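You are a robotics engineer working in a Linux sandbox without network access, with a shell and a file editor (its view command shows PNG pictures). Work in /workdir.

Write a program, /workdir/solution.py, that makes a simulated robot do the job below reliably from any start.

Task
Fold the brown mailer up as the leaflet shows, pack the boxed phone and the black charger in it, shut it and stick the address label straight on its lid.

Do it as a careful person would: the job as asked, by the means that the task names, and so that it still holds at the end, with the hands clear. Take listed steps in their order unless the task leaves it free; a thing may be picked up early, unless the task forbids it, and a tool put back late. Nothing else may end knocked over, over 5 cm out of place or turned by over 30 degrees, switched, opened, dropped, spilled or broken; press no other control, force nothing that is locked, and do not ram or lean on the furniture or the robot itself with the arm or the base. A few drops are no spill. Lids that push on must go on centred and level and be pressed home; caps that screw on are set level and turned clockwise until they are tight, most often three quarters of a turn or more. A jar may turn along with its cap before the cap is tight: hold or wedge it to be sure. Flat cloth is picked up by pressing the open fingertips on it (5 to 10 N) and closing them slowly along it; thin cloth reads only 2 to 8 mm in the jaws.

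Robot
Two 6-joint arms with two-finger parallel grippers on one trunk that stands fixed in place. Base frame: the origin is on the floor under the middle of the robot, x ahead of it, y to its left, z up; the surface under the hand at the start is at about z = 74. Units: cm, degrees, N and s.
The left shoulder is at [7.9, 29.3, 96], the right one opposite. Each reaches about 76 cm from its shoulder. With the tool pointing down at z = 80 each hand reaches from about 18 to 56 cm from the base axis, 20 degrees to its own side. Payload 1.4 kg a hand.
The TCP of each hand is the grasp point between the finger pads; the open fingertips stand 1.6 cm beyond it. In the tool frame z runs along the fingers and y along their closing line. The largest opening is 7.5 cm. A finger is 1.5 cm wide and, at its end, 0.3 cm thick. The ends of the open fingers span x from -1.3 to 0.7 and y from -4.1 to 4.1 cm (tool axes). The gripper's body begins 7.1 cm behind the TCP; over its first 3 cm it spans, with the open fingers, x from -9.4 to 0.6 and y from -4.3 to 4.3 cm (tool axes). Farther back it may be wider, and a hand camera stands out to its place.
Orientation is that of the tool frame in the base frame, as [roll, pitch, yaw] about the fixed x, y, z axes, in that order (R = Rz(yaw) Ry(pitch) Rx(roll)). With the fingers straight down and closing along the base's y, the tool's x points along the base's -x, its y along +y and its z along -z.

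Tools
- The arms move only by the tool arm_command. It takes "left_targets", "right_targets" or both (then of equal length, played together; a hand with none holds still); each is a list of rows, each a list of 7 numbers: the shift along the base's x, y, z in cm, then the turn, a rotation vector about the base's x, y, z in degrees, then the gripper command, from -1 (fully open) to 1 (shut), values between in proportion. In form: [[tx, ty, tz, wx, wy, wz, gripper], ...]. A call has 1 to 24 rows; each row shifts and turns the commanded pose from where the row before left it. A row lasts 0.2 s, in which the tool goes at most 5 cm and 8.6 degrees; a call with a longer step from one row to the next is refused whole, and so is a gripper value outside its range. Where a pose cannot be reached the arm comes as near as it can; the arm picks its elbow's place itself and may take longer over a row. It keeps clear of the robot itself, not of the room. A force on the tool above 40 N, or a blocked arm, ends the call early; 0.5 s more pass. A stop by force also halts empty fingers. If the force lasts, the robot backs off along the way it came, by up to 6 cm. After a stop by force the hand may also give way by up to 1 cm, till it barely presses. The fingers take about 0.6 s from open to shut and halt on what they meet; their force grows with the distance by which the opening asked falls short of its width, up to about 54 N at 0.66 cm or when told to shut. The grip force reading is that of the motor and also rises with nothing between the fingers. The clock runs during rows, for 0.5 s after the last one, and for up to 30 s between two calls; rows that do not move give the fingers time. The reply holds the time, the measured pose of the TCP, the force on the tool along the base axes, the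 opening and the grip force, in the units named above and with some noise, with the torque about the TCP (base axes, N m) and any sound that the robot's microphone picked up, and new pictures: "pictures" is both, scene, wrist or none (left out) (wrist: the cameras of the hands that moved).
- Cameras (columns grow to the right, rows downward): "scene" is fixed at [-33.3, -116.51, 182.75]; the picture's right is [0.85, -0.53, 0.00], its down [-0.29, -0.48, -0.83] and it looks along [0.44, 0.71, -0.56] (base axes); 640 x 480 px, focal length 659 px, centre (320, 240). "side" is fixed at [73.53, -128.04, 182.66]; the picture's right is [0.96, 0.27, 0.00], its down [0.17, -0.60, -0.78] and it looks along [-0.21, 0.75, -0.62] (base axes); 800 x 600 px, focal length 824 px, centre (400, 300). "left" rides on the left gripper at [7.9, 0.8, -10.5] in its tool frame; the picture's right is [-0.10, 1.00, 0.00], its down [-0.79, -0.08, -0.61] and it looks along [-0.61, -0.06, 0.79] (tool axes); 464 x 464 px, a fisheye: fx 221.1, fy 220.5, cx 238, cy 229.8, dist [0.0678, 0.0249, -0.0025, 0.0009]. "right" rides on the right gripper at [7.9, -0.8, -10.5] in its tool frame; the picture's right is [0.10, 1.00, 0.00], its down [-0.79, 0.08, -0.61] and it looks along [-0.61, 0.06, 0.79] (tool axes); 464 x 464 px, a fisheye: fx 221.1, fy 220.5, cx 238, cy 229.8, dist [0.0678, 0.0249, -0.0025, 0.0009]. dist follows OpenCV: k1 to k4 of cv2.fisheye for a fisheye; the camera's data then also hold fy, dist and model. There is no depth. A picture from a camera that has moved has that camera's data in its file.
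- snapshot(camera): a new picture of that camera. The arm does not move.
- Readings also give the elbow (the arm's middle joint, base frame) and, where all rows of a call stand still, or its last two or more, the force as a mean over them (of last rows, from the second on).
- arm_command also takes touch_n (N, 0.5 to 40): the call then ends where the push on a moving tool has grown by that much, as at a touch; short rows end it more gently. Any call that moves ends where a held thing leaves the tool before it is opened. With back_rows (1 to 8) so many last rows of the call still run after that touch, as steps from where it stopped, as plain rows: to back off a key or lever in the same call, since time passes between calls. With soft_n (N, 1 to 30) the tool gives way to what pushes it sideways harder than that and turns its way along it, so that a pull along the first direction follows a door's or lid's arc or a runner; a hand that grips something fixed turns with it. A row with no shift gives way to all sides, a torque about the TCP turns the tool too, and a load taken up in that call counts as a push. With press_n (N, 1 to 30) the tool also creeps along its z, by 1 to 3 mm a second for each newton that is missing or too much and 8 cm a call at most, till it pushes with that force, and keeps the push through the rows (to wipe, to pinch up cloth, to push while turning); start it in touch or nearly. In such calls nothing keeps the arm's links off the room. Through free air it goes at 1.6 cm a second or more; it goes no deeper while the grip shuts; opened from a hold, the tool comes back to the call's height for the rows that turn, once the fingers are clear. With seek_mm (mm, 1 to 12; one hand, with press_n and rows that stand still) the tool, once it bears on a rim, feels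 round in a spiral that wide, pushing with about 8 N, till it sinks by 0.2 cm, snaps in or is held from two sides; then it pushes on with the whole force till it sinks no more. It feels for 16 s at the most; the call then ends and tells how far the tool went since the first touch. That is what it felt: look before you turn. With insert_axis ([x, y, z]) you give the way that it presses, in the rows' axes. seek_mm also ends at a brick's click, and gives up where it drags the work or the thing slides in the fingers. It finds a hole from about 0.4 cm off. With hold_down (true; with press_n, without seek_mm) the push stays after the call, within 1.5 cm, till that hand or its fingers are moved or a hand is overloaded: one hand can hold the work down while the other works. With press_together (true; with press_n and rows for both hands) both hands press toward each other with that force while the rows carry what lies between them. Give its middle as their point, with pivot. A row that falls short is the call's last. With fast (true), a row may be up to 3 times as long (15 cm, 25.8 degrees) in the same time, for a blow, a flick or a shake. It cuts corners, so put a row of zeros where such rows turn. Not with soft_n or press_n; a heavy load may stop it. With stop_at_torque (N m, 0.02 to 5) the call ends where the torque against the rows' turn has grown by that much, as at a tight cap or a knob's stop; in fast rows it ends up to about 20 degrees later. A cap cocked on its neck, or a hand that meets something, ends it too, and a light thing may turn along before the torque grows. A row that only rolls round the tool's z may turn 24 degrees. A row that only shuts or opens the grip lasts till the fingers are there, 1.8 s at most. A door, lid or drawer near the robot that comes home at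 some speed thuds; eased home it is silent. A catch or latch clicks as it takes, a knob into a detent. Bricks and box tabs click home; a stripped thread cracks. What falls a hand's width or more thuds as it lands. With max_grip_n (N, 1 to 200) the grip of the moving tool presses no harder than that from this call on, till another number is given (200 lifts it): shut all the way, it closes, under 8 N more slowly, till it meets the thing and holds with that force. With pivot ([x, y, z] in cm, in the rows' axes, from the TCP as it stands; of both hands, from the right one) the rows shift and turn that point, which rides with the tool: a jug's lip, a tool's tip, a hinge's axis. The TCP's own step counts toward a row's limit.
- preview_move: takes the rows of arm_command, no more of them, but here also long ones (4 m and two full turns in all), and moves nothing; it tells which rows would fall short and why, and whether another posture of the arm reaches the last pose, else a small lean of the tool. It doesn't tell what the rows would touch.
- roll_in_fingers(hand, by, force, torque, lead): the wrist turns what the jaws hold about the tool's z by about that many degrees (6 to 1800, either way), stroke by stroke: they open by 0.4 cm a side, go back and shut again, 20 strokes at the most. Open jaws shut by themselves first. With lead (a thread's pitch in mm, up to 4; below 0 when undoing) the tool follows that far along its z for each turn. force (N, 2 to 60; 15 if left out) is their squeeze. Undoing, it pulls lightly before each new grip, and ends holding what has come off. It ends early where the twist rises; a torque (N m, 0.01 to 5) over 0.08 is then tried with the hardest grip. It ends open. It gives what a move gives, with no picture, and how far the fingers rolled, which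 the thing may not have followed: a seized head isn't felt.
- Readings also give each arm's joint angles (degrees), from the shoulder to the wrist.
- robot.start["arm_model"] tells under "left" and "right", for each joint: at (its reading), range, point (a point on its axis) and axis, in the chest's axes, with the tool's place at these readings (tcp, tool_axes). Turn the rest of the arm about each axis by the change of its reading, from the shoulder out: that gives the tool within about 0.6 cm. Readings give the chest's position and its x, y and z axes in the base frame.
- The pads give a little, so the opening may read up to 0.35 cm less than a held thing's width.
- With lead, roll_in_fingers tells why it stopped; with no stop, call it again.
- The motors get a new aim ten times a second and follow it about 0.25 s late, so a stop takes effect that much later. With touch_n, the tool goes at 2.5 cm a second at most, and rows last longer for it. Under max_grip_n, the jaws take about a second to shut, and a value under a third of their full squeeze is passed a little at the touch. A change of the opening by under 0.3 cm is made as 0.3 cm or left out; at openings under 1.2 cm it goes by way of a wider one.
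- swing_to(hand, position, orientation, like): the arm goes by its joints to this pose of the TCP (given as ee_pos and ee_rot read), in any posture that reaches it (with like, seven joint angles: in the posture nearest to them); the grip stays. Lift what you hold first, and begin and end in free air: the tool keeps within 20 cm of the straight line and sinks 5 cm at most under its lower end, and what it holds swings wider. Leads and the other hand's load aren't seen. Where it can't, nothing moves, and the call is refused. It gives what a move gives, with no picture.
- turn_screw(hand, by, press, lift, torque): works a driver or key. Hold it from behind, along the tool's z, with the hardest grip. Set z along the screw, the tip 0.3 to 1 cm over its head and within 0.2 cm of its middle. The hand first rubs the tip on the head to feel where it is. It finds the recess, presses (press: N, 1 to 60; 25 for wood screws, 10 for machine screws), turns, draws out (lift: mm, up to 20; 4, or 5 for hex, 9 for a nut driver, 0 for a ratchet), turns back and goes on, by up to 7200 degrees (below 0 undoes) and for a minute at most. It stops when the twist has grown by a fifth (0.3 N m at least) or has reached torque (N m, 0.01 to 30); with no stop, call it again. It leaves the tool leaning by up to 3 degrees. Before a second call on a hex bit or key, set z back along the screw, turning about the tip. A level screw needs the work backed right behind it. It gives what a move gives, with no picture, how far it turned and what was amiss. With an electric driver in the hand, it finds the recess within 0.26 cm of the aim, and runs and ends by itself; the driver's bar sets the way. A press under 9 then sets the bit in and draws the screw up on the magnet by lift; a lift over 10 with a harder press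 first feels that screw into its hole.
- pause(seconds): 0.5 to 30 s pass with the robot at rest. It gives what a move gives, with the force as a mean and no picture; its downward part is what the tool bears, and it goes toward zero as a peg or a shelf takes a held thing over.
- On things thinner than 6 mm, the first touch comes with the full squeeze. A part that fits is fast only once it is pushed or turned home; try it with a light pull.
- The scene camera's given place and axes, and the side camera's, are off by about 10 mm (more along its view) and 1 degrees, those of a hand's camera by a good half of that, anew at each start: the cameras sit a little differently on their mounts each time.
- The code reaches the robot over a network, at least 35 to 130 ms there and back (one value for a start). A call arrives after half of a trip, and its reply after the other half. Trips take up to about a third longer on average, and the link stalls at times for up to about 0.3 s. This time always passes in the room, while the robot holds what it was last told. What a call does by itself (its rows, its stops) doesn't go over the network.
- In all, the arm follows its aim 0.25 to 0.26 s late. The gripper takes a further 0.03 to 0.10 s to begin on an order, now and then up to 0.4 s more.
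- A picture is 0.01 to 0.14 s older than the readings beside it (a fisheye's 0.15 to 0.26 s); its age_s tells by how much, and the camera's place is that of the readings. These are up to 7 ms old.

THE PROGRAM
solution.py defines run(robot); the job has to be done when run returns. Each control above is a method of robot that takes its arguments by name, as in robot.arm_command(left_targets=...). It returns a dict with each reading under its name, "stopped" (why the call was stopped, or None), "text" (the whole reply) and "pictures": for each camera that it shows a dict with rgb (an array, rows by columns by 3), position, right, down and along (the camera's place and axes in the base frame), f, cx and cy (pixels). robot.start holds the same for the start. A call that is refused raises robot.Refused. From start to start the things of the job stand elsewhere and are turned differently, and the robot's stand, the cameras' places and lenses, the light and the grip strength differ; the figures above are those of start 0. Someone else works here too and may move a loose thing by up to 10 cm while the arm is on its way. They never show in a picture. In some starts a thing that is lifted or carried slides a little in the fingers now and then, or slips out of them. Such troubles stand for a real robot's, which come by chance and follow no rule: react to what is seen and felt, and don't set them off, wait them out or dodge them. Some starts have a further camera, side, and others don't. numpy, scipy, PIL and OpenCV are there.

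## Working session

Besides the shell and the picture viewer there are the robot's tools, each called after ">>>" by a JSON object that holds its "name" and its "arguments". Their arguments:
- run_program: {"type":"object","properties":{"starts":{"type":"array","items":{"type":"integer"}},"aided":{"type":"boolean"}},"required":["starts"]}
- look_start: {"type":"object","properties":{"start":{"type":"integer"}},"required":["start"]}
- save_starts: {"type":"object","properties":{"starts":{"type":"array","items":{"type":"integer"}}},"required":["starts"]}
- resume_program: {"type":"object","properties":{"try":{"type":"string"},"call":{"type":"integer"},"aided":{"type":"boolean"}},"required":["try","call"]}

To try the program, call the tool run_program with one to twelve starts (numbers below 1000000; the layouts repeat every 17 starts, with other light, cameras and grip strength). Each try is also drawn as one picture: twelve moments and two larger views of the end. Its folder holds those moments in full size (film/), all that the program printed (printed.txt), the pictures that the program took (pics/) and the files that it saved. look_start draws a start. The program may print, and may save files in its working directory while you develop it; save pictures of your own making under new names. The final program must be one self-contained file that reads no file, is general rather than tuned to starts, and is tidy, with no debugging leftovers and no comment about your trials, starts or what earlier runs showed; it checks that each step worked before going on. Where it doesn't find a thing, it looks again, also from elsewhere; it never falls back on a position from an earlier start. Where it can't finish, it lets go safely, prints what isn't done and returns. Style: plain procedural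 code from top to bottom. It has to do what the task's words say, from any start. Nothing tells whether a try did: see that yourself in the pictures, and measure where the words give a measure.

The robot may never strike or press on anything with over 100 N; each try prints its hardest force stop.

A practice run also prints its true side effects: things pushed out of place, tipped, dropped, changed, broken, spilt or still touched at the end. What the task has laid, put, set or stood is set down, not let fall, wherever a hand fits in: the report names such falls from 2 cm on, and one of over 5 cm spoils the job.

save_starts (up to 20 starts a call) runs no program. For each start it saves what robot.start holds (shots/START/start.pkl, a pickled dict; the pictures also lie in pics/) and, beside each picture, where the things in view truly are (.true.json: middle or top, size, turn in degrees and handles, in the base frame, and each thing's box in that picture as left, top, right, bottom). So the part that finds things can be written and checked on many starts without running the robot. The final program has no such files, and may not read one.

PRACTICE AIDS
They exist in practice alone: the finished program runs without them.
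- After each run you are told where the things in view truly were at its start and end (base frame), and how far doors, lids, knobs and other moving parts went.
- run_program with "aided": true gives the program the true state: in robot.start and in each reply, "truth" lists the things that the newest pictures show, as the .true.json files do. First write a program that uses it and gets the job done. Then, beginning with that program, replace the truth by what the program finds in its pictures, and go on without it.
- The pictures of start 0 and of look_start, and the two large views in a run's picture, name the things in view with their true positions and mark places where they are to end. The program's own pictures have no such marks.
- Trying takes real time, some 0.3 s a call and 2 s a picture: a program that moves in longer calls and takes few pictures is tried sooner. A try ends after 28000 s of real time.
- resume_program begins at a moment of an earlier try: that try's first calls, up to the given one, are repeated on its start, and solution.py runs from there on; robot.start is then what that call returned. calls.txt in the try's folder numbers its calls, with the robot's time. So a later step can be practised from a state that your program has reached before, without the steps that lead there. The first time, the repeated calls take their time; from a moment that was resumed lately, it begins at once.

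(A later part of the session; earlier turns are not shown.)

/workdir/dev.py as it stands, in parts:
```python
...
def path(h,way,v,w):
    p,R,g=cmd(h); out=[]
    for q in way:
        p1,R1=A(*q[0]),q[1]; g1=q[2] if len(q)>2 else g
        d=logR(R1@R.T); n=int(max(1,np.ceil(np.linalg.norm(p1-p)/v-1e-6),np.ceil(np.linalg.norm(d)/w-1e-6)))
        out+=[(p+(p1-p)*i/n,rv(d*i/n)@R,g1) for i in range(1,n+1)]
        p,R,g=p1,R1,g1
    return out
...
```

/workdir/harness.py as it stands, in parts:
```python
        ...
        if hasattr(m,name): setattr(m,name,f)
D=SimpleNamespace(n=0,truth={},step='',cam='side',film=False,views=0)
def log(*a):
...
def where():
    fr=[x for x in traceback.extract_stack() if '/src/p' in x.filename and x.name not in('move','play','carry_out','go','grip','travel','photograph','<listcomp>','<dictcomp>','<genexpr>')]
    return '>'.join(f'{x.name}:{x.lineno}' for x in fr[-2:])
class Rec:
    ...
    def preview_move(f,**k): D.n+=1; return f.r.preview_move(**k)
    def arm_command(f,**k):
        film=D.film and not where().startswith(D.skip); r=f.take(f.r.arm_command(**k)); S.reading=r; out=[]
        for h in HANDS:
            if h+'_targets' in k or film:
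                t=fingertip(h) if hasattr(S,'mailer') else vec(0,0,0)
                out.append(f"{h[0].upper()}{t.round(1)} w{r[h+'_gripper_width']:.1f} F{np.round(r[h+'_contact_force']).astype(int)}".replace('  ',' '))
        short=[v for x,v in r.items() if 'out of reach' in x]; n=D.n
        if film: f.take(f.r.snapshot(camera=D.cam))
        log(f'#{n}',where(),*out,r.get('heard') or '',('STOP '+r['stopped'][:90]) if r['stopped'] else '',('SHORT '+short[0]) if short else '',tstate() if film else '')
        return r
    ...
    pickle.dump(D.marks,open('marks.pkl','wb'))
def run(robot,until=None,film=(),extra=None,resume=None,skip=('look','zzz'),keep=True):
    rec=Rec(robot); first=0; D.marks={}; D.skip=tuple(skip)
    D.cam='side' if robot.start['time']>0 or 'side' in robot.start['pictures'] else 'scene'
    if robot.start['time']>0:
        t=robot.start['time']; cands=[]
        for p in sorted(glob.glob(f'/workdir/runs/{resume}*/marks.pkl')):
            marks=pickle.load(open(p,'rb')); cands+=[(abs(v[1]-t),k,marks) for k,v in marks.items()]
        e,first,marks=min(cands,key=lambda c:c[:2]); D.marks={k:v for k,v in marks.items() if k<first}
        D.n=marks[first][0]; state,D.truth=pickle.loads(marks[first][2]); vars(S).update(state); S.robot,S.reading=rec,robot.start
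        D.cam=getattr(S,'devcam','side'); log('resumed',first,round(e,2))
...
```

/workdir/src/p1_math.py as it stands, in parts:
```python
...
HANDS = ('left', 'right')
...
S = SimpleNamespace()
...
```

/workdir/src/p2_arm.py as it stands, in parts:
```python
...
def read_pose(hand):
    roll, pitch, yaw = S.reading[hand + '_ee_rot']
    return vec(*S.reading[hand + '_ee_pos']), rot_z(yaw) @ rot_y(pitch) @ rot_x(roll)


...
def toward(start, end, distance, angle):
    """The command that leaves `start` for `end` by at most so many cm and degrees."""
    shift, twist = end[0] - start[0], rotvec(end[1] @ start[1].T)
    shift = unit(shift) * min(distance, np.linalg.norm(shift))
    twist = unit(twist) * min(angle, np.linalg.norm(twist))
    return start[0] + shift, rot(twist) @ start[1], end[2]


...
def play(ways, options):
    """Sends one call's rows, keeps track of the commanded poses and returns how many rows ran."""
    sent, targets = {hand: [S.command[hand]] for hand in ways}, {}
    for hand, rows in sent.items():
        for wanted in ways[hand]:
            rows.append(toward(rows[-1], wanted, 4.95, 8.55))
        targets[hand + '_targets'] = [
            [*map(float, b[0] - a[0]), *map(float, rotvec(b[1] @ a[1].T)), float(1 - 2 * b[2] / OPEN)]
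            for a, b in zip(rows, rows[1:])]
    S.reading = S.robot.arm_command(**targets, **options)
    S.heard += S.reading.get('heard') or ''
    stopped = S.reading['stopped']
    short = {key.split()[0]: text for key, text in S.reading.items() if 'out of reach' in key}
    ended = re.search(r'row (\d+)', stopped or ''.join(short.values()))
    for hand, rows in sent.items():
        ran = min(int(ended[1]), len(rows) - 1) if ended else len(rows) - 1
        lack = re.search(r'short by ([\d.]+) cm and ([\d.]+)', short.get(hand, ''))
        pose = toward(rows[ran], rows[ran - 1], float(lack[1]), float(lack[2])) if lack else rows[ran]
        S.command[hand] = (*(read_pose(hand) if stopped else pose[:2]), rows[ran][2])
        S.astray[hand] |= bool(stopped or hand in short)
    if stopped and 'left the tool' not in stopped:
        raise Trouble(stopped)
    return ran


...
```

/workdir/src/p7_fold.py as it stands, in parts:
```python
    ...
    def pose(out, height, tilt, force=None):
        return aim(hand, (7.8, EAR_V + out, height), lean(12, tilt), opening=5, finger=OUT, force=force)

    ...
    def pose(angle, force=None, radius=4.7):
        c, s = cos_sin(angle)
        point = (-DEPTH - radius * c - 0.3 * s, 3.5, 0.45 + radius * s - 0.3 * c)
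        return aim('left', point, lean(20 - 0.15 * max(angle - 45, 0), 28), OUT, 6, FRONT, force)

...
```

>>> {"name": "run_program", "arguments": {"starts": [34,19], "aided": true}}

```text
start 34: the program ran to its end; ended at 182 s after 133 calls; force stops 0; side effects: none; picture: runs/083_start34/film.png
truly, at the start (base frame, cm): brown mailer middle [36.8, 4.6, 74.1], turned -67.0 degrees; boxed phone middle [41.8, -31.6, 74.8], turned -22.0 degrees; brown mailer inside top [37.1, 4.8, 74.3], turned -67.0 degrees; black charger middle [25.6, -16.5, 75.0], turned -101.0 degrees; address label middle [35.1, 44.9, 81.5], turned -98.0 degrees; brown mailer right front ear middle [33.5, -9.6, 74.1], turned to -0.0 degrees (shut 90.0, open 0.0); brown mailer left outer wall middle [31.7, 16.7, 74.1], turned to -0.0 degrees (shut 90.0, open 0.0); brown mailer left front ear middle [24.3, 12.3, 74.1], turned to -0.0 degrees (shut 90.0, open 0.0); brown mailer left wall top middle [30.3, 20.0, 74.1], turned to 0.0 degrees (shut 90.0, open 0.0); brown mailer left inner wall middle [29.0, 23.3, 74.1], turned to 0.0 degrees (shut 90.0, open 0.0); brown mailer right outer wall middle [41.8, -7.5, 74.1], turned to -0.0 degrees (shut 90.0, open 0.0); brown mailer front wall middle [28.8, 1.3, 74.1], turned to 0.0 degrees (shut 90.0, open 0.0); brown mailer left back ear middle [40.0, 18.9, 74.1], turned to 0.0 degrees (shut 90.0, open 0.0); brown mailer right wall top middle [43.2, -10.8, 74.1], turned to 0.0 degrees (shut 90.0, open 0.0); brown mailer right inner wall middle [44.6, -14.0, 74.1], turned to 0.0 degrees (shut 90.0, open 0.0); brown mailer back wall middle [44.8, 8.0, 74.1], turned to -0.0 degrees (shut 90.0, open 0.0)
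truly, at the end (base frame, cm): brown mailer middle [36.8, 0.5, 74.1], turned -79.0 degrees; boxed phone middle [37.0, -31.8, 74.8], turned 0.0 degrees; brown mailer inside top [37.2, 0.6, 74.3], turned -79.0 degrees; black charger middle [49.0, -24.8, 75.0], turned 180.0 degrees; address label middle [35.1, 44.9, 81.5], turned -98.0 degrees; brown mailer left wall top middle [33.7, 16.9, 74.2], turned to -0.0 degrees (shut 90.0, open 0.0); brown mailer left inner wall middle [33.0, 20.4, 74.2], turned to -0.0 degrees (shut 90.0, open 0.0); brown mailer left outer wall middle [34.4, 13.4, 74.2], turned to 0.3 degrees (shut 90.0, open 0.0); brown mailer right front ear middle [30.7, -12.8, 74.2], turned to 0.0 degrees (shut 90.0, open 0.0); brown mailer right wall top middle [40.0, -15.9, 74.2], turned to -0.0 degrees (shut 90.0, open 0.0); brown mailer right outer wall middle [39.3, -12.3, 74.2], turned to 0.0 degrees (shut 90.0, open 0.0); brown mailer right inner wall middle [40.7, -19.3, 74.2], turned to -0.0 degrees (shut 90.0, open 0.0); brown mailer left front ear middle [26.2, 10.6, 74.2], turned to 0.0 degrees (shut 90.0, open 0.0); brown mailer left back ear middle [42.9, 13.8, 74.2], turned to 0.1 degrees (shut 90.0, open 0.0); brown mailer right back ear middle [47.4, -9.5, 74.2], turned to 0.1 degrees (shut 90.0, open 0.0); brown mailer front wall middle [28.4, -1.1, 74.2], turned to 0.1 degrees (shut 90.0, open 0.0)
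truly, parts that move: brown mailer right front ear turns from 90 (shut) to 0 (open) degrees: -0 at the start, -0 to -0 on the way, 0 at the end; brown mailer left outer wall turns from 90 (shut) to 0 (open) degrees: -0 at the start, -0 to 0.3 on the way, 0.3 at the end; brown mailer left front ear turns from 90 (shut) to 0 (open) degrees: -0 at the start, -0 to -0 on the way, 0 at the end; brown mailer left wall top turns from 90 (shut) to 0 (open) degrees: 0 at the start, 0 to 0 on the way, -0 at the end; brown mailer left inner wall turns from 90 (shut) to 0 (open) degrees: 0 at the start, 0 to 0 on the way, -0 at the end; brown mailer right outer wall turns from 90 (shut) to 0 (open) degrees: -0 at the start, -0 to 0.1 on the way, 0 at the end; brown mailer front wall turns from 90 (shut) to 0 (open) degrees: 0 at the start, 0 to 0.1 on the way, 0.1 at the end; brown mailer left back ear turns from 90 (shut) to 0 (open) degrees: 0 at the start, 0 to 0.1 on the way, 0.1 at the end
TROUBLE slide the blank to its place it failed four times
end slide the blank to its place M(36.8,0.5,11,t0)

start 19: the program ran to its end; ended at 208 s after 149 calls; force stops 1, the hardest at 40 N; side effects: none; picture: runs/083_start19/film.png
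truly, at the start (base frame, cm): brown mailer middle [29.8, 4.7, 74.1], turned -93.0 degrees; boxed phone middle [43.1, -32.0, 74.8], turned 93.0 degrees; brown mailer inside top [30.2, 4.7, 74.3], turned -93.0 degrees; black charger middle [24.7, -30.6, 75.0], turned 38.0 degrees; address label middle [39.6, 27.2, 81.5], turned -55.0 degrees; brown mailer right inner wall middle [28.8, -15.5, 74.1], turned to 0.0 degrees (shut 90.0, open 0.0); brown mailer right wall top middle [29.0, -12.0, 74.1], turned to 0.0 degrees (shut 90.0, open 0.0); brown mailer right back ear middle [37.7, -7.6, 74.1], turned to 0.0 degrees (shut 90.0, open 0.0); brown mailer front wall middle [21.1, 5.1, 74.1], turned to 0.0 degrees (shut 90.0, open 0.0); brown mailer right outer wall middle [29.2, -8.4, 74.1], turned to -0.0 degrees (shut 90.0, open 0.0); brown mailer right lid wing middle [46.4, -7.2, 74.1], turned to 0.0 degrees (shut 90.0, open 0.0); brown mailer left front ear middle [21.8, 17.0, 74.1], turned to -0.0 degrees (shut 90.0, open 0.0); brown mailer left outer wall middle [30.4, 17.8, 74.1], turned to -0.0 degrees (shut 90.0, open 0.0); brown mailer back wall middle [38.4, 4.3, 74.1], turned to -0.0 degrees (shut 90.0, open 0.0); brown mailer right front ear middle [20.7, -6.8, 74.1], turned to -0.0 degrees (shut 90.0, open 0.0); brown mailer left wall top middle [30.5, 21.4, 74.1], turned to 0.0 degrees (shut 90.0, open 0.0)
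truly, at the end (base frame, cm): brown mailer middle [31.8, -2.2, 74.2], turned -90.0 degrees; boxed phone middle [38.6, -34.6, 74.8], turned 0.0 degrees; brown mailer inside top [32.2, -2.2, 74.3], turned -90.0 degrees; black charger middle [52.4, -28.8, 75.0], turned 0.0 degrees; address label middle [39.6, 27.2, 81.5], turned -55.0 degrees; brown mailer left wall top middle [31.9, 14.4, 74.2], turned to -0.0 degrees (shut 90.0, open 0.0); brown mailer left inner wall middle [31.9, 18.0, 74.2], turned to -0.0 degrees (shut 90.0, open 0.0); brown mailer left outer wall middle [31.9, 10.9, 74.2], turned to 0.0 degrees (shut 90.0, open 0.0); brown mailer left front ear middle [23.4, 9.7, 74.2], turned to 0.1 degrees (shut 90.0, open 0.0); brown mailer left back ear middle [40.4, 9.3, 75.2], turned to 26.0 degrees (shut 90.0, open 0.0); brown mailer right wall top middle [31.6, -18.9, 74.2], turned to -0.0 degrees (shut 90.0, open 0.0); brown mailer right outer wall middle [31.7, -15.3, 74.2], turned to 0.0 degrees (shut 90.0, open 0.0); brown mailer right inner wall middle [31.6, -22.5, 74.2], turned to -0.0 degrees (shut 90.0, open 0.0); brown mailer right front ear middle [23.2, -14.1, 74.2], turned to 0.0 degrees (shut 90.0, open 0.0); brown mailer right back ear middle [40.2, -14.2, 74.2], turned to 0.5 degrees (shut 90.0, open 0.0); label feeder middle [42.6, 29.3, 77.7], turned -55.0 degrees
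truly, parts that move: brown mailer right inner wall turns from 90 (shut) to 0 (open) degrees: 0 at the start, 0 to 0 on the way, -0 at the end; brown mailer right wall top turns from 90 (shut) to 0 (open) degrees: 0 at the start, 0 to 0 on the way, -0 at the end; brown mailer right back ear turns from 90 (shut) to 0 (open) degrees: 0 at the start, 0 to 0.5 on the way, 0.5 at the end; brown mailer front wall turns from 90 (shut) to 0 (open) degrees: 0 at the start, 0 to 0 on the way, 0 at the end; brown mailer right outer wall turns from 90 (shut) to 0 (open) degrees: -0 at the start, -0 to 0.2 on the way, 0 at the end; brown mailer right lid wing turns from 90 (shut) to 0 (open) degrees: 0 at the start, 0 to 0.5 on the way, 0.5 at the end; brown mailer left front ear turns from 90 (shut) to 0 (open) degrees: -0 at the start, -0 to 0.1 on the way, 0.1 at the end; brown mailer left outer wall turns from 90 (shut) to 0 (open) degrees: -0 at the start, -0 to -0 on the way, 0 at the end
Trouble trying to make room: the charger is not in the fingers
Trouble trying to fold the left back ear: stopped in row 6 (left hand): the force on the tool passed its limit at 40 N (the readings are from after the stop); the commanded pose is now the measured one
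TROUBLE fold the left back ear the right hand is held up
end fold the left back ear M(31.8,-2.2,0,t0) lbe=26
```

```bash
cd /workdir; grep -v 'survey' runs/083_start34/log.txt | cut -c1-220
```

```text
== 0 find the things @1
   done cpu 13s M(36.8,4.6,23,t0) 
== 1 make room @51
#52 pick:108>spot:70 R[-14.3 16.1 19.8] w0.0 F[-2 -2 -1]    
#54 set_aside:149>pick:114 R[-18.3 15.3 11.3] w7.5 F[1 0 1]    
#56 set_aside:149>pick:123 R[-17.7 14.6  4.6] w7.5 F[0 0 1]    
#57 set_aside:149>pick:124 R[-17.8 14.6  0.6] w7.5 F[ 0 -1 2]    
#58 set_aside:149>pick:125 R[-17.9 14.6  0.5] w3.7 F[1 1 1]    
#59 set_aside:149>pick:126 R[-18.4 14.8  3. ] w3.7 F[ 1 1 -2]    
#60 make_room:11>set_aside:153 R[ 0.7 32.3 4.5] w3.7 F[-4 0 0]    
#61 make_room:11>set_aside:156 R[ 0.9 32.4 0.8] w3.7 F[0 1 1]    
#62 make_room:11>set_aside:157 R[ 0.9 32.4 0.8] w7.5 F[-1 0 0]    
#63 set_aside:159>rise:43 R[ 0.6 32.3 13.1] w7.5 F[ 0 0 -2]    
#64 pick:108>spot:70 R[-12.9 34.2 19.9] w0.0 F[3 1 2]    
#66 set_aside:149>pick:114 R[-10.  35.  11.6] w7.5 F[0 0 2]    
#68 set_aside:149>pick:123 R[-9.1 35.6 4.6] w7.5 F[0 0 0]    
#69 set_aside:149>pick:124 R[-9.3 35.5 0.6] w7.5 F[1 1 1]    
#70 set_aside:149>pick:125 R[-9.4 35.4 0.5] w5.8 F[0 0 2]    
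#71 set_aside:149>pick:126 R[-10.2 35.1  2.4] w5.8 F[-3 1 -1]    
#72 make_room:11>set_aside:153 R[-14.3 33.7  3.6] w5.8 F[ 2 0 -2]    
#73 make_room:11>set_aside:156 R[-14.1 33.9  0.6] w5.8 F[-1 0 3]    
#74 make_room:11>set_aside:157 R[-14.  33.9  0.5] w7.5 F[0 0 1]    
#75 set_aside:159>rise:43 R[-14.3 33.8 13.2] w7.5 F[ 0 0 -2]    
#76 room_made:15>rise:43 L[ 8.7 24.6 20.1] w0.0 F[-1 0 -1] R[-14.6 33.6 13.4] w7.5 F[-3 1 -1]    
#77 room_made:17>spot:70 R[-3.2 30.9 20. ] w0.0 F[-3 0 -1]    
#79 room_made:17>spot:70 R[-17.4 32.6 19.7] w0.0 F[2 0 1]    
#81 look:52>rise:43 L[ 8.7 24.6 20.1] w0.0 F[-1 -1 -1] R[-17.4 32.5 19.6] w0.0 F[2 0 1]    
#82 room_made:18>look:54 L[-2.7 16.8 19.3] w0.0 F[2 0 1] R[-3.1 17. 19.2] w0.0 F[-3 -2 0]    
   LOOK 36.9,4.7,22 z-0.0 m0.69  | T M(36.8,4.6,23,t0) 
   done cpu 2s M(36.8,4.6,23,t0) 
== 2 slide the blank to its place @85
#86 drag_blank:203>press:50 L[4.1 7. 3.6] w0.0 F[1 0 1] R[4.2 7.1 3.5] w0.0 F[0 1 0]    
#87 drag_blank:203>press:51 L[3.9 7.2 0.2] w0.0 F[0 1 7] R[4.1 7.1 0.5] w0.0 F[0 0 8]    
#88 drag_blank:212 L[3.8 6.5 0.3] w0.0 F[-2 4 8] R[3.7 7.9 0.4] w0.0 F[2 4 7]    
#89 drag_blank:212 L[3.9 5.2 0.3] w0.0 F[-4 5 7] R[2.9 9.2 0.4] w0.0 F[4 4 6]    
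#90 drag_blank:212 L[3.9 3.7 0.3] w0.0 F[-5 6 9] R[ 1.7 10.7 0.4] w0.0 F[4 4 6]    
#91 drag_blank:212 L[4. 2.2 0.3] w0.0 F[-4 4 10] R[ 0.6 12.  0.4] w0.0 F[5 3 6]    
#92 drag_blank:212 L[4. 2.3 0.3] w0.0 F[-2 2 11] R[ 0.7 11.9 0.4] w0.0 F[1 0 7]    
#93 drag_blank:212 L[4. 2.3 0.3] w0.0 F[-3 3 10] R[ 0.7 11.9 0.4] w0.0 F[1 0 5]    
#94 look:52>rise:43 L[ 2.5 8.4 13.1] w0.0 F[ 0 0 -1] R[ 4.8 6.1 13.1] w0.0 F[ 0 -1 -1]    
#95 blank_in_place:23>look:54 L[-3. 16.7 18.8] w0.0 F[ 2 -1 0] R[-3.1 16.7 18.7] w0.0 F[ 1 0 -1]    
   LOOK 37.1,1.2,14 z0.0 m0.70  | T M(36.9,1.2,14,t0) 
#98 drag_blank:203>press:50 L[4. 7.1 3.6] w0.0 F[0 0 1] R[3.9 7.1 3.6] w0.0 F[1 0 0]    
#99 drag_blank:203>press:51 L[3.9 7.3 0.3] w0.0 F[-2 1 7] R[4. 7.2 0.4] w0.0 F[-2 -1 8]    
#100 drag_blank:212 L[3.8 7. 0.3] w0.0 F[-5 3 8] R[3.9 7.4 0.3] w0.0 F[3 2 8]    
#101 drag_blank:212 L[3.8 6.9 0.3] w0.0 F[-1 4 8] R[3.8 7.5 0.4] w0.0 F[5 6 7]    
#102 drag_blank:212 L[3.9 6.6 0.3] w0.0 F[-5 5 10] R[3.5 8. 0.4] w0.0 F[4 3 6]    
#103 drag_blank:212 L[4.2 6. 0.3] w0.0 F[-1 3 7] R[2.9 8.5 0.3] w0.0 F[4 2 5]    
#104 drag_blank:212 L[4.2 6. 0.2] w0.0 F[-4 4 10] R[3. 8.4 0.4] w0.0 F[0 2 5]    
#105 drag_blank:212 L[4.2 6. 0.2] w0.0 F[-3 3 10] R[3. 8.4 0.4] w0.0 F[2 2 6]    
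#106 look:52>rise:43 L[ 2.4 8.2 13.2] w0.0 F[ 0 1 -1] R[ 4.7 6.3 13.2] w0.0 F[ 0 0 -2]    
#107 blank_in_place:23>look:54 L[-3.1 16.6 18.7] w0.0 F[0 0 0] R[-3. 16.6 18.7] w0.0 F[1 2 0]    
   LOOK 37.1,0.6,11 z0.0 m0.69  | T M(36.9,0.6,11,t0) 
#110 drag_blank:203>press:50 L[3.8 7.2 3.7] w0.0 F[-1 0 1] R[4.2 7.1 3.9] w0.0 F[0 0 1]    
#111 drag_blank:203>press:51 L[3.9 7.3 0.2] w0.0 F[-2 1 6] R[3.9 7.1 0.4] w0.0 F[-2 -1 8]    
#112 drag_blank:212 L[3.9 7.1 0.3] w0.0 F[-3 3 8] R[3.9 7.4 0.3] w0.0 F[1 2 7]    
#113 drag_blank:212 L[3.8 7.1 0.3] w0.0 F[-5 3 8] R[3.8 7.5 0.3] w0.0 F[5 3 7]    
#114 drag_blank:212 L[3.9 7. 0.3] w0.0 F[-6 4 7] R[3.8 7.5 0.3] w0.0 F[5 3 7]    
#115 drag_blank:212 L[3.9 6.9 0.3] w0.0 F[-5 4 9] R[3.7 7.7 0.3] w0.0 F[4 4 5]    
#116 drag_blank:212 L[3.9 7. 0.2] w0.0 F[-4 2 9] R[3.8 7.6 0.4] w0.0 F[1 1 5]    
#117 drag_blank:212 L[3.9 7. 0.2] w0.0 F[-3 3 9] R[3.8 7.6 0.4] w0.0 F[0 1 4]    
#118 look:52>rise:43 L[ 2.  8.5 13.2] w0.0 F[ 0 0 -1] R[ 5.1 6.2 12.8] w0.0 F[ 2 2 -2]    
#119 blank_in_place:23>look:54 L[-3. 16.8 18.7] w0.0 F[1 0 1] R[-2.9 16.7 18.5] w0.0 F[1 1 0]    
   LOOK 37.0,0.5,11 z0.0 m0.68  | T M(36.9,0.5,11,t0) 
#122 drag_blank:203>press:50 L[4.4 7.1 3.6] w0.0 F[ 0 -1 1] R[4.3 7. 3.6] w0.0 F[1 0 0]    
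#123 drag_blank:203>press:51 L[4. 7.3 0.3] w0.0 F[0 1 7] R[3.9 7.2 0.4] w0.0 F[1 0 7]    
#124 drag_blank:212 L[4. 7.2 0.3] w0.0 F[-2 1 6] R[3.9 7.4 0.3] w0.0 F[4 2 9]    
#125 drag_blank:212 L[4. 7.2 0.3] w0.0 F[-6 4 9] R[3.8 7.5 0.3] w0.0 F[1 0 8]    
#126 drag_blank:212 L[4. 7.1 0.3] w0.0 F[-6 5 8] R[3.8 7.5 0.3] w0.0 F[6 2 6]    
#127 drag_blank:212 L[4. 7. 0.3] w0.0 F[-7 4 9] R[3.7 7.6 0.3] w0.0 F[6 4 5]    
#128 drag_blank:212 L[4. 7.1 0.3] w0.0 F[-3 4 10] R[3.8 7.6 0.4] w0.0 F[2 0 6]    
#129 drag_blank:212 L[4. 7.1 0.3] w0.0 F[-2 4 10] R[3.8 7.6 0.4] w0.0 F[1 1 5]    
#130 look:52>rise:43 L[ 2.  8.5 13.1] w0.0 F[ 0 0 -2] R[ 4.4 6.5 13.1] w0.0 F[ 0 0 -1]    
#131 blank_in_place:23>look:54 L[-3. 16.9 18.7] w0.0 F[ 2 -1 1] R[-3.3 17.1 18.7] w0.0 F[2 1 0]    
   LOOK 37.0,0.5,11 z0.0 m0.69  | T M(36.8,0.5,11,t0) 
TROUBLE it failed four times Traceback (most recent call last):
  File "/workdir/harness.py", line 78, in run
    D.film=index in film; log(f'== {index} {name} @{D.n}'); t0=time.process_time(); M.carry_out(name,act,check); log(f'   done cpu {time.process_time()-t0:.0f}s',tstate())
                                                                                    ~~~~~~~~~~~^^^^^^^^^^^^^^^^
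  File "/workdir/src/p9_main.py", line 57, in carry_out
    raise Trouble('it failed four times')
p1_math.Trouble: it failed four times
```

```bash
cd /workdir; grep -v 'survey' runs/083_start19/log.txt | cut -c1-220
```

```text
== 0 find the things @1
   done cpu 13s M(29.8,4.7,-3,t0) 
== 1 make room @51
#52 pick:108>spot:70 R[ 1.5 35.4 20. ] w0.0 F[2 0 0]    
#54 set_aside:149>pick:114 R[-4.1 36.1 11.2] w7.5 F[ 1 -1 2]    
#56 set_aside:149>pick:123 R[-4.4 36.4 4.4] w7.5 F[ 0 -1 1]    
#57 set_aside:149>pick:124 R[-4.8 36.4 0.2] w7.5 F[ 0 -1 2]    
#58 set_aside:149>pick:125 R[-4.8 36.5 0.2] w0.0 F[0 0 0]    
#59 set_aside:149>pick:126 R[-5.2 36.5 2.7] w0.0 F[-1 -1 -2]    
Trouble trying to make room: the charger is not in the fingers
#60 back_off:45>let_go:61 L[ 4.8 26.2 20.2] w0.0 F[0 0 0]    
#61 back_off:45>let_go:62 L[ 4.8 26.3 20.2] w4.0 F[-1 0 -1]    
#62 back_off:45>let_go:63 L[ 3.3 26.2 28.6] w4.0 F[-2 -1 -3]    
#63 back_off:45>let_go:61 R[-5.1 36.5 2.6] w0.0 F[-2 -1 2]    
#64 back_off:45>let_go:62 R[-5.1 36.4 2.5] w4.0 F[0 0 1]    
#65 back_off:45>let_go:63 R[-5.2 36.4 11.3] w4.0 F[ 0 -1 -1]    
#66 room_made:15>rise:43 L[ 3.3 26.2 28.6] w4.0 F[0 0 0] R[-5.7 36.4 13.6] w4.0 F[ 0 -1 -2]    
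#67 room_made:17>spot:70 R[ 0.9 36.4 19.6] w0.0 F[-2 1 -1]    
#69 room_made:17>spot:70 R[10.3 36.7 19.9] w0.0 F[-2 0 -1]    
#71 look:52>rise:43 L[ 3.3 26.1 28.7] w4.0 F[0 0 1] R[10.4 36.7 19.9] w0.0 F[-1 1 0]    
#72 room_made:18>look:54 L[-2.7 17.2 18.9] w0.0 F[2 1 2] R[-2.8 16.9 19.3] w0.0 F[0 1 0]    
   LOOK 30.1,4.7,-2 z-0.1 m0.75  | T M(29.8,4.7,-3,t0) 
#75 pick:108>spot:70 R[ 1. 36.2 19.7] w0.0 F[-1 0 -1]    
#77 set_aside:149>pick:114 R[ 1.1 36.8 11.4] w7.5 F[0 1 1]    
#79 set_aside:149>pick:123 R[ 1.6 36.4 4.6] w7.5 F[ 0 -2 1]    
#80 set_aside:149>pick:124 R[ 1.6 36.2 0.3] w7.5 F[0 0 1]    
#81 set_aside:149>pick:125 R[ 1.5 36.1 0.2] w3.7 F[-1 0 2]    
#82 set_aside:149>pick:126 R[ 0.8 36.1 2.7] w3.7 F[ 0 0 -2]    
#83 make_room:11>set_aside:153 R[23. 32.7 4.5] w3.7 F[-7 -1 0]    
#84 make_room:11>set_aside:156 R[23.4 32.6 0.9] w3.7 F[0 0 1]    
#85 make_room:11>set_aside:157 R[23.3 32.6 0.8] w7.5 F[-1 -1 1]    
#86 set_aside:159>rise:43 R[22.9 32.6 12.9] w7.5 F[ 0 -1 -1]    
#87 pick:108>spot:70 R[11.1 36.1 19.5] w0.0 F[2 0 1]    
#89 set_aside:149>pick:114 R[15. 37.1 11.5] w7.5 F[-1 0 -1]    
#91 set_aside:149>pick:123 R[15.1 36.4 4.5] w7.5 F[-1 0 1]    
#92 set_aside:149>pick:124 R[15.1 36.3 0.7] w7.5 F[ 0 -1 1]    
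#93 set_aside:149>pick:125 R[15. 36.3 0.6] w5.8 F[-3 -1 1]    
#94 set_aside:149>pick:126 R[14. 36.3 2.2] w5.8 F[ 1 1 -3]    
#95 make_room:11>set_aside:153 R[ 9.8 38.9 3.6] w5.8 F[ 2 0 -3]    
#96 make_room:11>set_aside:156 R[10.1 39.  0.7] w5.8 F[1 0 2]    
#97 make_room:11>set_aside:157 R[10.1 39.  0.7] w7.5 F[0 0 0]    
#98 set_aside:159>rise:43 R[ 9.5 38.8 13.3] w7.5 F[ 0 0 -2]    
#99 room_made:15>rise:43 L[-2.8 17.2 18.9] w0.0 F[-1 0 0] R[ 9.1 38.7 13.5] w7.5 F[1 0 0]    
#100 room_made:17>spot:70 R[18.7 33. 20. ] w0.0 F[-3 0 0]    
#102 room_made:17>spot:70 R[ 6.6 39.7 19.5] w0.0 F[ 3 -1 0]    
#104 look:52>rise:43 L[-2.8 17.2 18.9] w0.0 F[0 0 0] R[ 6.5 39.7 19.3] w0.0 F[ 2 -1 1]    
#105 room_made:18>look:54 L[-2.8 17.1 19. ] w0.0 F[1 0 0] R[-3.7 16.4 19.1] w0.0 F[-2 -1 0]    
   LOOK 30.1,4.7,-2 z-0.1 m0.76  | T M(29.8,4.7,-3,t0) 
   done cpu 4s M(29.8,4.7,-3,t0) 
== 2 slide the blank to its place @108
#109 drag_blank:203>press:50 L[9.5 7. 3.7] w0.0 F[0 0 1] R[9.6 6.8 3.8] w0.0 F[0 1 1]    
#110 drag_blank:203>press:51 L[9.1 7.1 0.3] w0.0 F[0 0 5] R[9.5 7. 0.4] w0.0 F[-1 0 7]    
#111 drag_blank:212 L[9.2 5.9 0.3] w0.0 F[-2 5 7] R[9.7 8.1 0.4] w0.0 F[0 3 6]    
#112 drag_blank:212 L[9.3 4.4 0.3] w0.0 F[-2 6 7] R[9.9 9.7 0.4] w0.0 F[1 3 8]    
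#113 drag_blank:212 L[9.3 2.4 0.4] w0.0 F[-1 5 7] R[10.2 11.6 0.3] w0.0 F[1 4 6]    
#114 drag_blank:212 L[9.4 0.6 0.4] w0.0 F[-1 4 8] R[10.3 13.4 0.3] w0.0 F[0 4 7]    
#115 drag_blank:212 L[10.3 0.5 0.3] w0.0 F[-6 1 9] R[11.2 13.9 0.4] w0.0 F[-3 1 4]    
#116 drag_blank:212 L[11.1 0.4 0.3] w0.0 F[-6 2 8] R[12. 14.  0.3] w0.0 F[-4 1 5]    
#117 look:52>rise:43 L[ 8.  7.7 13.4] w0.0 F[-1 0 -2] R[ 8.2 6.8 13.1] w0.0 F[-2 1 -2]    
#118 blank_in_place:23>look:54 L[-2.6 16.5 19.1] w0.0 F[ 1 -2 0] R[-3. 16.7 18.8] w0.0 F[2 1 1]    
   LOOK 31.8,-1.9,-1 z-0.1 m0.74  | T M(31.4,-1.9,-1,t0) 
#121 drag_blank:203>press:50 L[8.8 6.9 3.5] w0.0 F[-1 0 1] R[8.9 6.8 3.9] w0.0 F[ 0 -1 1]    
#122 drag_blank:203>press:51 L[8.4 7.3 0.4] w0.0 F[0 0 8] R[8.5 7.2 0.3] w0.0 F[-1 -1 8]    
#123 drag_blank:212 L[8.3 7.1 0.4] w0.0 F[0 4 8] R[8.6 7.3 0.3] w0.0 F[0 1 8]    
#124 drag_blank:212 L[8.3 7.1 0.4] w0.0 F[-2 4 9] R[8.6 7.3 0.3] w0.0 F[0 1 8]    
#125 drag_blank:212 L[8.3 7.1 0.4] w0.0 F[-2 4 7] R[8.6 7.4 0.3] w0.0 F[0 3 7]    
#126 drag_blank:212 L[8.3 7. 0.4] w0.0 F[-1 4 10] R[8.6 7.4 0.3] w0.0 F[1 3 5]    
#127 drag_blank:212 L[8.6 7.1 0.4] w0.0 F[-1 2 8] R[8.9 7.5 0.3] w0.0 F[-4 0 5]    
#128 drag_blank:212 L[8.9 7.1 0.3] w0.0 F[-6 4 9] R[9.1 7.6 0.3] w0.0 F[-4 1 5]    
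#129 look:52>rise:43 L[ 7.6 8.2 13.1] w0.0 F[-1 1 -1] R[ 7.6 6.8 13.1] w0.0 F[-2 0 -1]    
#130 blank_in_place:23>look:54 L[-2.9 16.7 18.7] w0.0 F[ 1 -2 1] R[-2.9 16.9 18.8] w0.0 F[2 0 0]    
   LOOK 32.2,-2.2,-0 z-0.1 m0.76  | T M(31.8,-2.3,-1,t0) 
   done cpu 1s M(31.8,-2.3,-1,t0) 
== 3 fold the left back ear @133
#134 fold_back_ear:17>press:50 R[8. 5.9 3.6] w0.0 F[1 0 1]    
#135 fold_back_ear:17>press:51 R[7.7 6.3 0.3] w0.0 F[-2 -2 15]    
#136 fold_back_ear:18 L[ 7.9 13.6 4. ] w5.0 F[-1 0 1]    
#137 fold_back_ear:20 L[ 7.5 13.8 0.7] w5.0 F[0 0 5]    
#138 fold_back_ear:21 L[ 7.2 11.7 0.9] w5.0 F[-2 8 3]    
#139 fold_back_ear:26 L[7.3 9.4 4.2] w5.0 F[-1 5 4]    
#140 fold_back_ear:27 L[ 8. 13.8 2.4] w5.0 F[-2 0 1]    
#141 fold_back_ear:32 L[ 7.3 13.3 1.2] w5.0 F[0 1 1]  STOP stopped in row 6 (left hand): the force on the tool passed its limit at 40 N (the readings  
Trouble trying to fold the left back ear: stopped in row 6 (left hand): the force on the tool passed its limit at 40 N (the readings are from after the stop); the commanded pose is now the measured one
#142 back_off:45>let_go:61 L[ 7.3 13.3 1.2] w5.0 F[0 1 0]    
#143 back_off:45>let_go:62 L[ 7.3 13.3 1.2] w4.0 F[1 0 1]    
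#144 back_off:45>let_go:63 L[ 5.8 16.  8.6] w4.0 F[ 2 0 -1]    
#145 back_off:45>let_go:61 R[10.3 4.2 2.9] w0.0 F[-1 -1 -2]    
#146 back_off:45>let_go:62 R[10.4 4.1 3.1] w4.0 F[ 0 -1 -2]    
#147 back_off:45>let_go:63 R[ 9.2 5. 11.7] w4.0 F[ 0 1 -2]    
#148 look:52>rise:43 L[ 5.7 16. 13.4] w4.0 F[ 0 0 -2] R[11.9 3. 16.6] w4.0 F[ 0 -1 -2]    
#149 back_ear_stands:38>look:54 L[-2.8 16.8 18.9] w0.0 F[ 1 -1 0] R[ 0.2 15. 22.4] w0.0 F[2 1 1]    
TROUBLE the right hand is held up /p9_main.py", line 55, in carry_out
    if check():
       ~~~~~^^
  File "/workdir/src/p7_fold.py", line 38, in back_ear_stands
    return 72 < look({name: 90}, {name: (0, 120)})[name] < 115
                ~~~~^^^^^^^^^^^^^^^^^^^^^^^^^^^^^^
  File "/workdir/harness.py", line 69, in look
    r=real_look(*a,**k); m=S.mailer
  File "/workdir/src/p6_handle.py", line 54, in look
    travel({hand: [aim(hand, vec(*LOOKOUT[0]) + shift, LOOKOUT[1])] for hand in hands})
    ~~~~~~^^^^^^^^^^^^^^^^^^^^^^^^^^^^^^^^^^^^^^^^^^^^^^^^^^^^^^^^^^^^^^^^^^^^^^^^^^^^^
  File "/workdir/src/p2_arm.py", line 186, in travel
    raise Trouble(f'the {hand} hand is held up')
p1_math.Trouble: the right hand is held up
```

View /workdir/runs/083_start19/film.png

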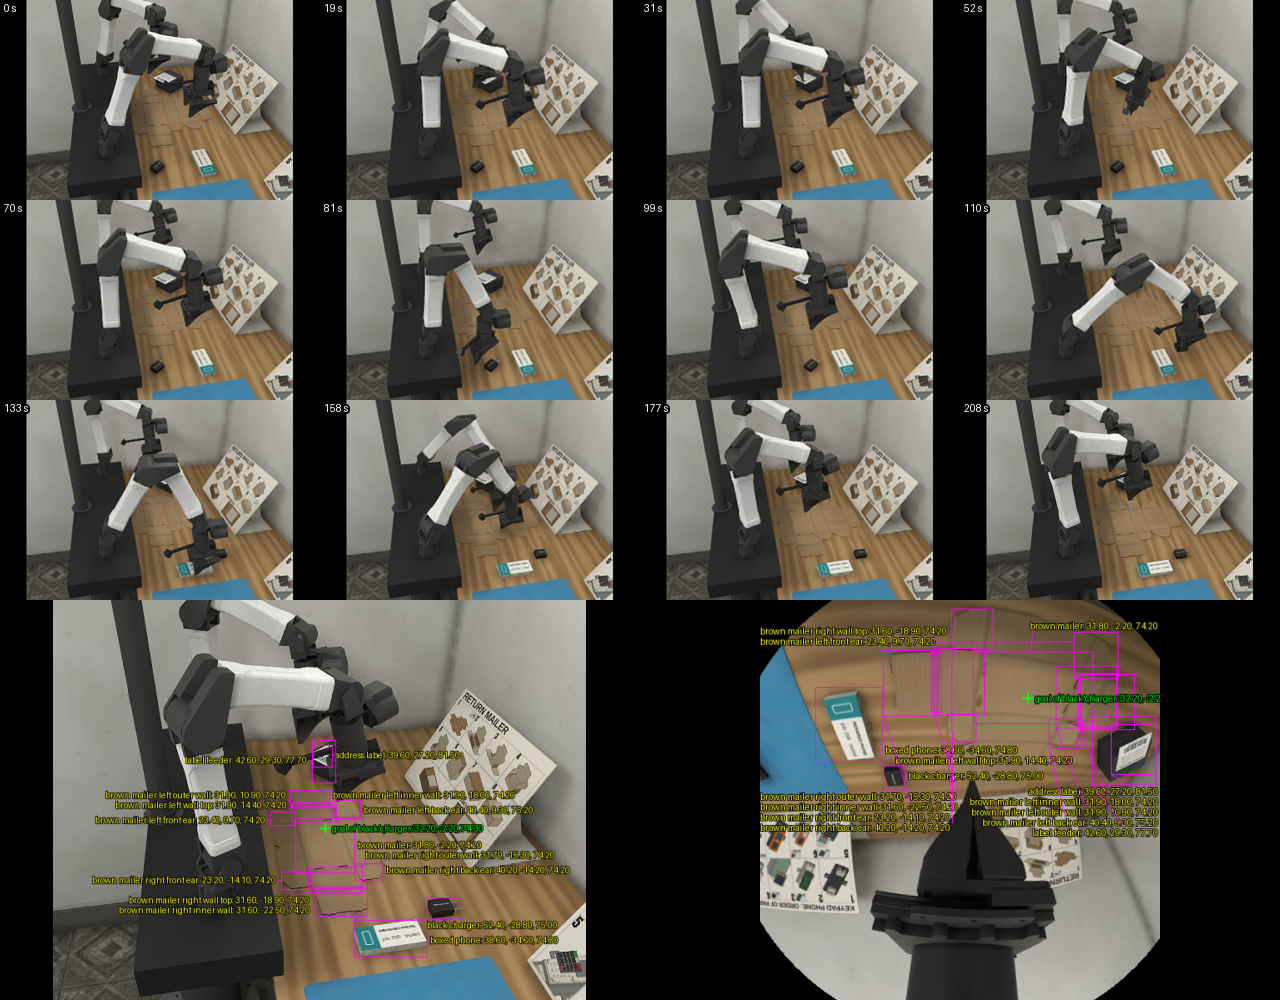

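```bash
cd /workdir; cat tmp/s014.py; sed -n '138,143p' runs/083_start19/calls.txt | cut -c1-600
```

```text
import sys; sys.path.insert(0,'/workdir')
from lib import *
O=(0,1,0); I=(0,-1,0)
def ear(h,F,amax):
    hold(OT[h],(8,6,.3),Z(15,10))
    E=lambda r,z,a,F=None,w=5:T(h,(7.8,9.53+r,z),Z(12,a),w=w,f=O,F=F)
    go(h,hover(E(6.3,0,15),3),v=5,w=8,hold=1); go(h,E(6.3,0,15,(0,0,-4)),v=1,hold=1,say='down')
    go(h,E(5.07,0,15,(0,-F,-3)),v=1,hold=1,say='push'); print(tip(h,O))
    way=[]
    for a in np.linspace(0,amax,5)[1:]:
        c,n=cs(a); way.append(E(5.07*c,5.07*n+.7,15-a*.4,(0,-F*c,-F*n*.7)))
    go(h,way,v=5,w=8.5,say='lift'); print(tip(h,O)); snap('side','lifted')
    go(h,[E(7,5,25),E(6.3,1,25)],v=3); snap('side','rest')
    way=[E(6.3,0,25,(0,0,-3)),E(4,0,25,(0,-3,-2)),E(3.3,1.2,25,(0,-2,0))]
    for a in range(40,161,20):
        c,n=cs(a); way.append(E(3.6*c,3.6*n+.3,25-a*.06,(0,-1.5*n,1.5*c)))
    way.append(E(-3.6,.6,15,(0,0,-8)))
    go(h,way,v=1.5,hold=1,say='over'); print(tip(h,O)); snap('side','flat')
    go(h,[E(-1,6,15),E(2,9,15)]); up(OT[h],8); look('done')
def run(robot):
    init(robot)
    drag(A(36,4,74))
    ear('left',8,45)
    ear('right',8,60)
138 190.9 s arm_command
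139 192.3 s arm_command
140 194.2 s arm_command
141 195.9 s arm_command
142 196.7 s arm_command
143 198.4 s arm_command
```

```bash
cd /workdir; python - <<'E'
import re
p='src/p2_arm.py'; s=open(p).read()
s=s.replace('''        pose = toward(rows[ran], rows[ran - 1], float(lack[1]), float(lack[2])) if lack else rows[ran]
        S.command[hand] = (*(read_pose(hand) if stopped else pose[:2]), rows[ran][2])
        S.astray[hand] |= bool(stopped or hand in short)
''','''        S.command[hand] = toward(rows[ran], rows[ran - 1], float(lack[1]), float(lack[2]))[:2] + rows[ran][2:] if lack else rows[ran]
        S.astray[hand] |= hand in short
    for hand in HANDS if stopped else ():
        S.command[hand], S.astray[hand] = (*read_pose(hand), S.command[hand][2]), True
''')
open(p,'w').write(s)
p='harness.py'; s=open(p).read()
s=s.replace('''    def arm_command(f,**k):
        film=''','''    def arm_command(f,**k):
        keys=[x for x in k if x.endswith('_targets')]; n=len(k[keys[0]])
        if D.film and D.split and where().endswith(tuple(D.split[1:])) and n>D.split[0]:
            for i in range(0,n,D.split[0]):
                r=f.arm_command(**{**k,**{x:k[x][i:i+D.split[0]] for x in keys}})
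                if r['stopped']: break
            return r
        with open('rows.pkl','ab') as g: pickle.dump((D.n+1,k),g)
        film=''')
s=s.replace("film=False,views=0)","film=False,views=0,split=None)")
s=s.replace("keep=True):\n    rec=Rec(robot);","keep=True,split=None):\n    D.split=split; rec=Rec(robot);")
open(p,'w').write(s)
E
cat > solution.py <<'E'
import sys; sys.path.insert(0,'/workdir')
import harness
def run(robot): harness.run(robot, until=3, film=(3,), resume='083_start19', split=(2,'fold_back_ear:32'))
E
```

```text
(no output)
```

>>> {"name": "resume_program", "arguments": {"try": "083_start19", "call": 133, "aided": true}}

```text
start 19: the program ran to its end; ended at 216 s after 43 calls; force stops 0; side effects: none; picture: runs/084_start19/film.png
truly, at the start (base frame, cm): brown mailer middle [29.8, 4.7, 74.1], turned -93.0 degrees; boxed phone middle [43.1, -32.0, 74.8], turned 93.0 degrees; brown mailer inside top [30.2, 4.7, 74.3], turned -93.0 degrees; black charger middle [24.7, -30.6, 75.0], turned 38.0 degrees; address label middle [39.6, 27.2, 81.5], turned -55.0 degrees; brown mailer right inner wall middle [28.8, -15.5, 74.1], turned to 0.0 degrees (shut 90.0, open 0.0); brown mailer right wall top middle [29.0, -12.0, 74.1], turned to 0.0 degrees (shut 90.0, open 0.0); brown mailer right back ear middle [37.7, -7.6, 74.1], turned to 0.0 degrees (shut 90.0, open 0.0); brown mailer front wall middle [21.1, 5.1, 74.1], turned to 0.0 degrees (shut 90.0, open 0.0); brown mailer right outer wall middle [29.2, -8.4, 74.1], turned to -0.0 degrees (shut 90.0, open 0.0); brown mailer right lid wing middle [46.4, -7.2, 74.1], turned to 0.0 degrees (shut 90.0, open 0.0); brown mailer left front ear middle [21.8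, 17.0, 74.1], turned to -0.0 degrees (shut 90.0, open 0.0); brown mailer left outer wall middle [30.4, 17.8, 74.1], turned to -0.0 degrees (shut 90.0, open 0.0); brown mailer back wall middle [38.4, 4.3, 74.1], turned to -0.0 degrees (shut 90.0, open 0.0); brown mailer right front ear middle [20.7, -6.8, 74.1], turned to -0.0 degrees (shut 90.0, open 0.0); brown mailer left wall top middle [30.5, 21.4, 74.1], turned to 0.0 degrees (shut 90.0, open 0.0)
truly, at the end (base frame, cm): brown mailer middle [31.7, -2.3, 74.2], turned -91.0 degrees; boxed phone middle [38.6, -34.6, 74.8], turned 0.0 degrees; brown mailer inside top [32.1, -2.3, 74.3], turned -91.0 degrees; black charger middle [52.4, -28.8, 75.0], turned 0.0 degrees; address label middle [39.6, 27.2, 81.5], turned -55.0 degrees; brown mailer left wall top middle [31.9, 14.4, 74.2], turned to -0.0 degrees (shut 90.0, open 0.0); brown mailer right wall top middle [31.5, -19.0, 74.2], turned to -0.0 degrees (shut 90.0, open 0.0); brown mailer left inner wall middle [32.0, 17.9, 74.2], turned to -0.0 degrees (shut 90.0, open 0.0); brown mailer left outer wall middle [31.9, 10.8, 74.2], turned to 0.0 degrees (shut 90.0, open 0.0); brown mailer right inner wall middle [31.5, -22.5, 74.2], turned to -0.0 degrees (shut 90.0, open 0.0); brown mailer right outer wall middle [31.6, -15.4, 74.2], turned to 0.0 degrees (shut 90.0, open 0.0); brown mailer left front ear middle [23.4, 9.7, 74.2], turned to 0.1 degrees (shut 90.0, open 0.0); brown mailer right front ear middle [23.1, -14.0, 74.2], turned to 0.0 degrees (shut 90.0, open 0.0); brown mailer left back ear middle [40.4, 6.8, 76.5], turned to 97.4 degrees (shut 90.0, open 0.0); brown mailer right back ear middle [40.1, -14.3, 74.2], turned to 0.5 degrees (shut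 90.0, open 0.0); label feeder middle [42.6, 29.3, 77.7], turned -55.0 degrees
truly, parts that move: brown mailer right inner wall turns from 90 (shut) to 0 (open) degrees: 0 at the start, 0 to 0 on the way, -0 at the end; brown mailer right wall top turns from 90 (shut) to 0 (open) degrees: 0 at the start, 0 to 0 on the way, -0 at the end; brown mailer right back ear turns from 90 (shut) to 0 (open) degrees: 0 at the start, 0 to 0.5 on the way, 0.5 at the end; brown mailer front wall turns from 90 (shut) to 0 (open) degrees: 0 at the start, 0 to 0 on the way, 0 at the end; brown mailer right outer wall turns from 90 (shut) to 0 (open) degrees: -0 at the start, -0 to 0.2 on the way, 0 at the end; brown mailer right lid wing turns from 90 (shut) to 0 (open) degrees: 0 at the start, 0 to 0.5 on the way, 0.4 at the end; brown mailer left front ear turns from 90 (shut) to 0 (open) degrees: -0 at the start, -0 to 0.1 on the way, 0.1 at the end; brown mailer left outer wall turns from 90 (shut) to 0 (open) degrees: -0 at the start, -0 to -0 on the way, 0 at the end
end fold the right back ear M(31.7,-2.3,-1,t0) lbe=97
```

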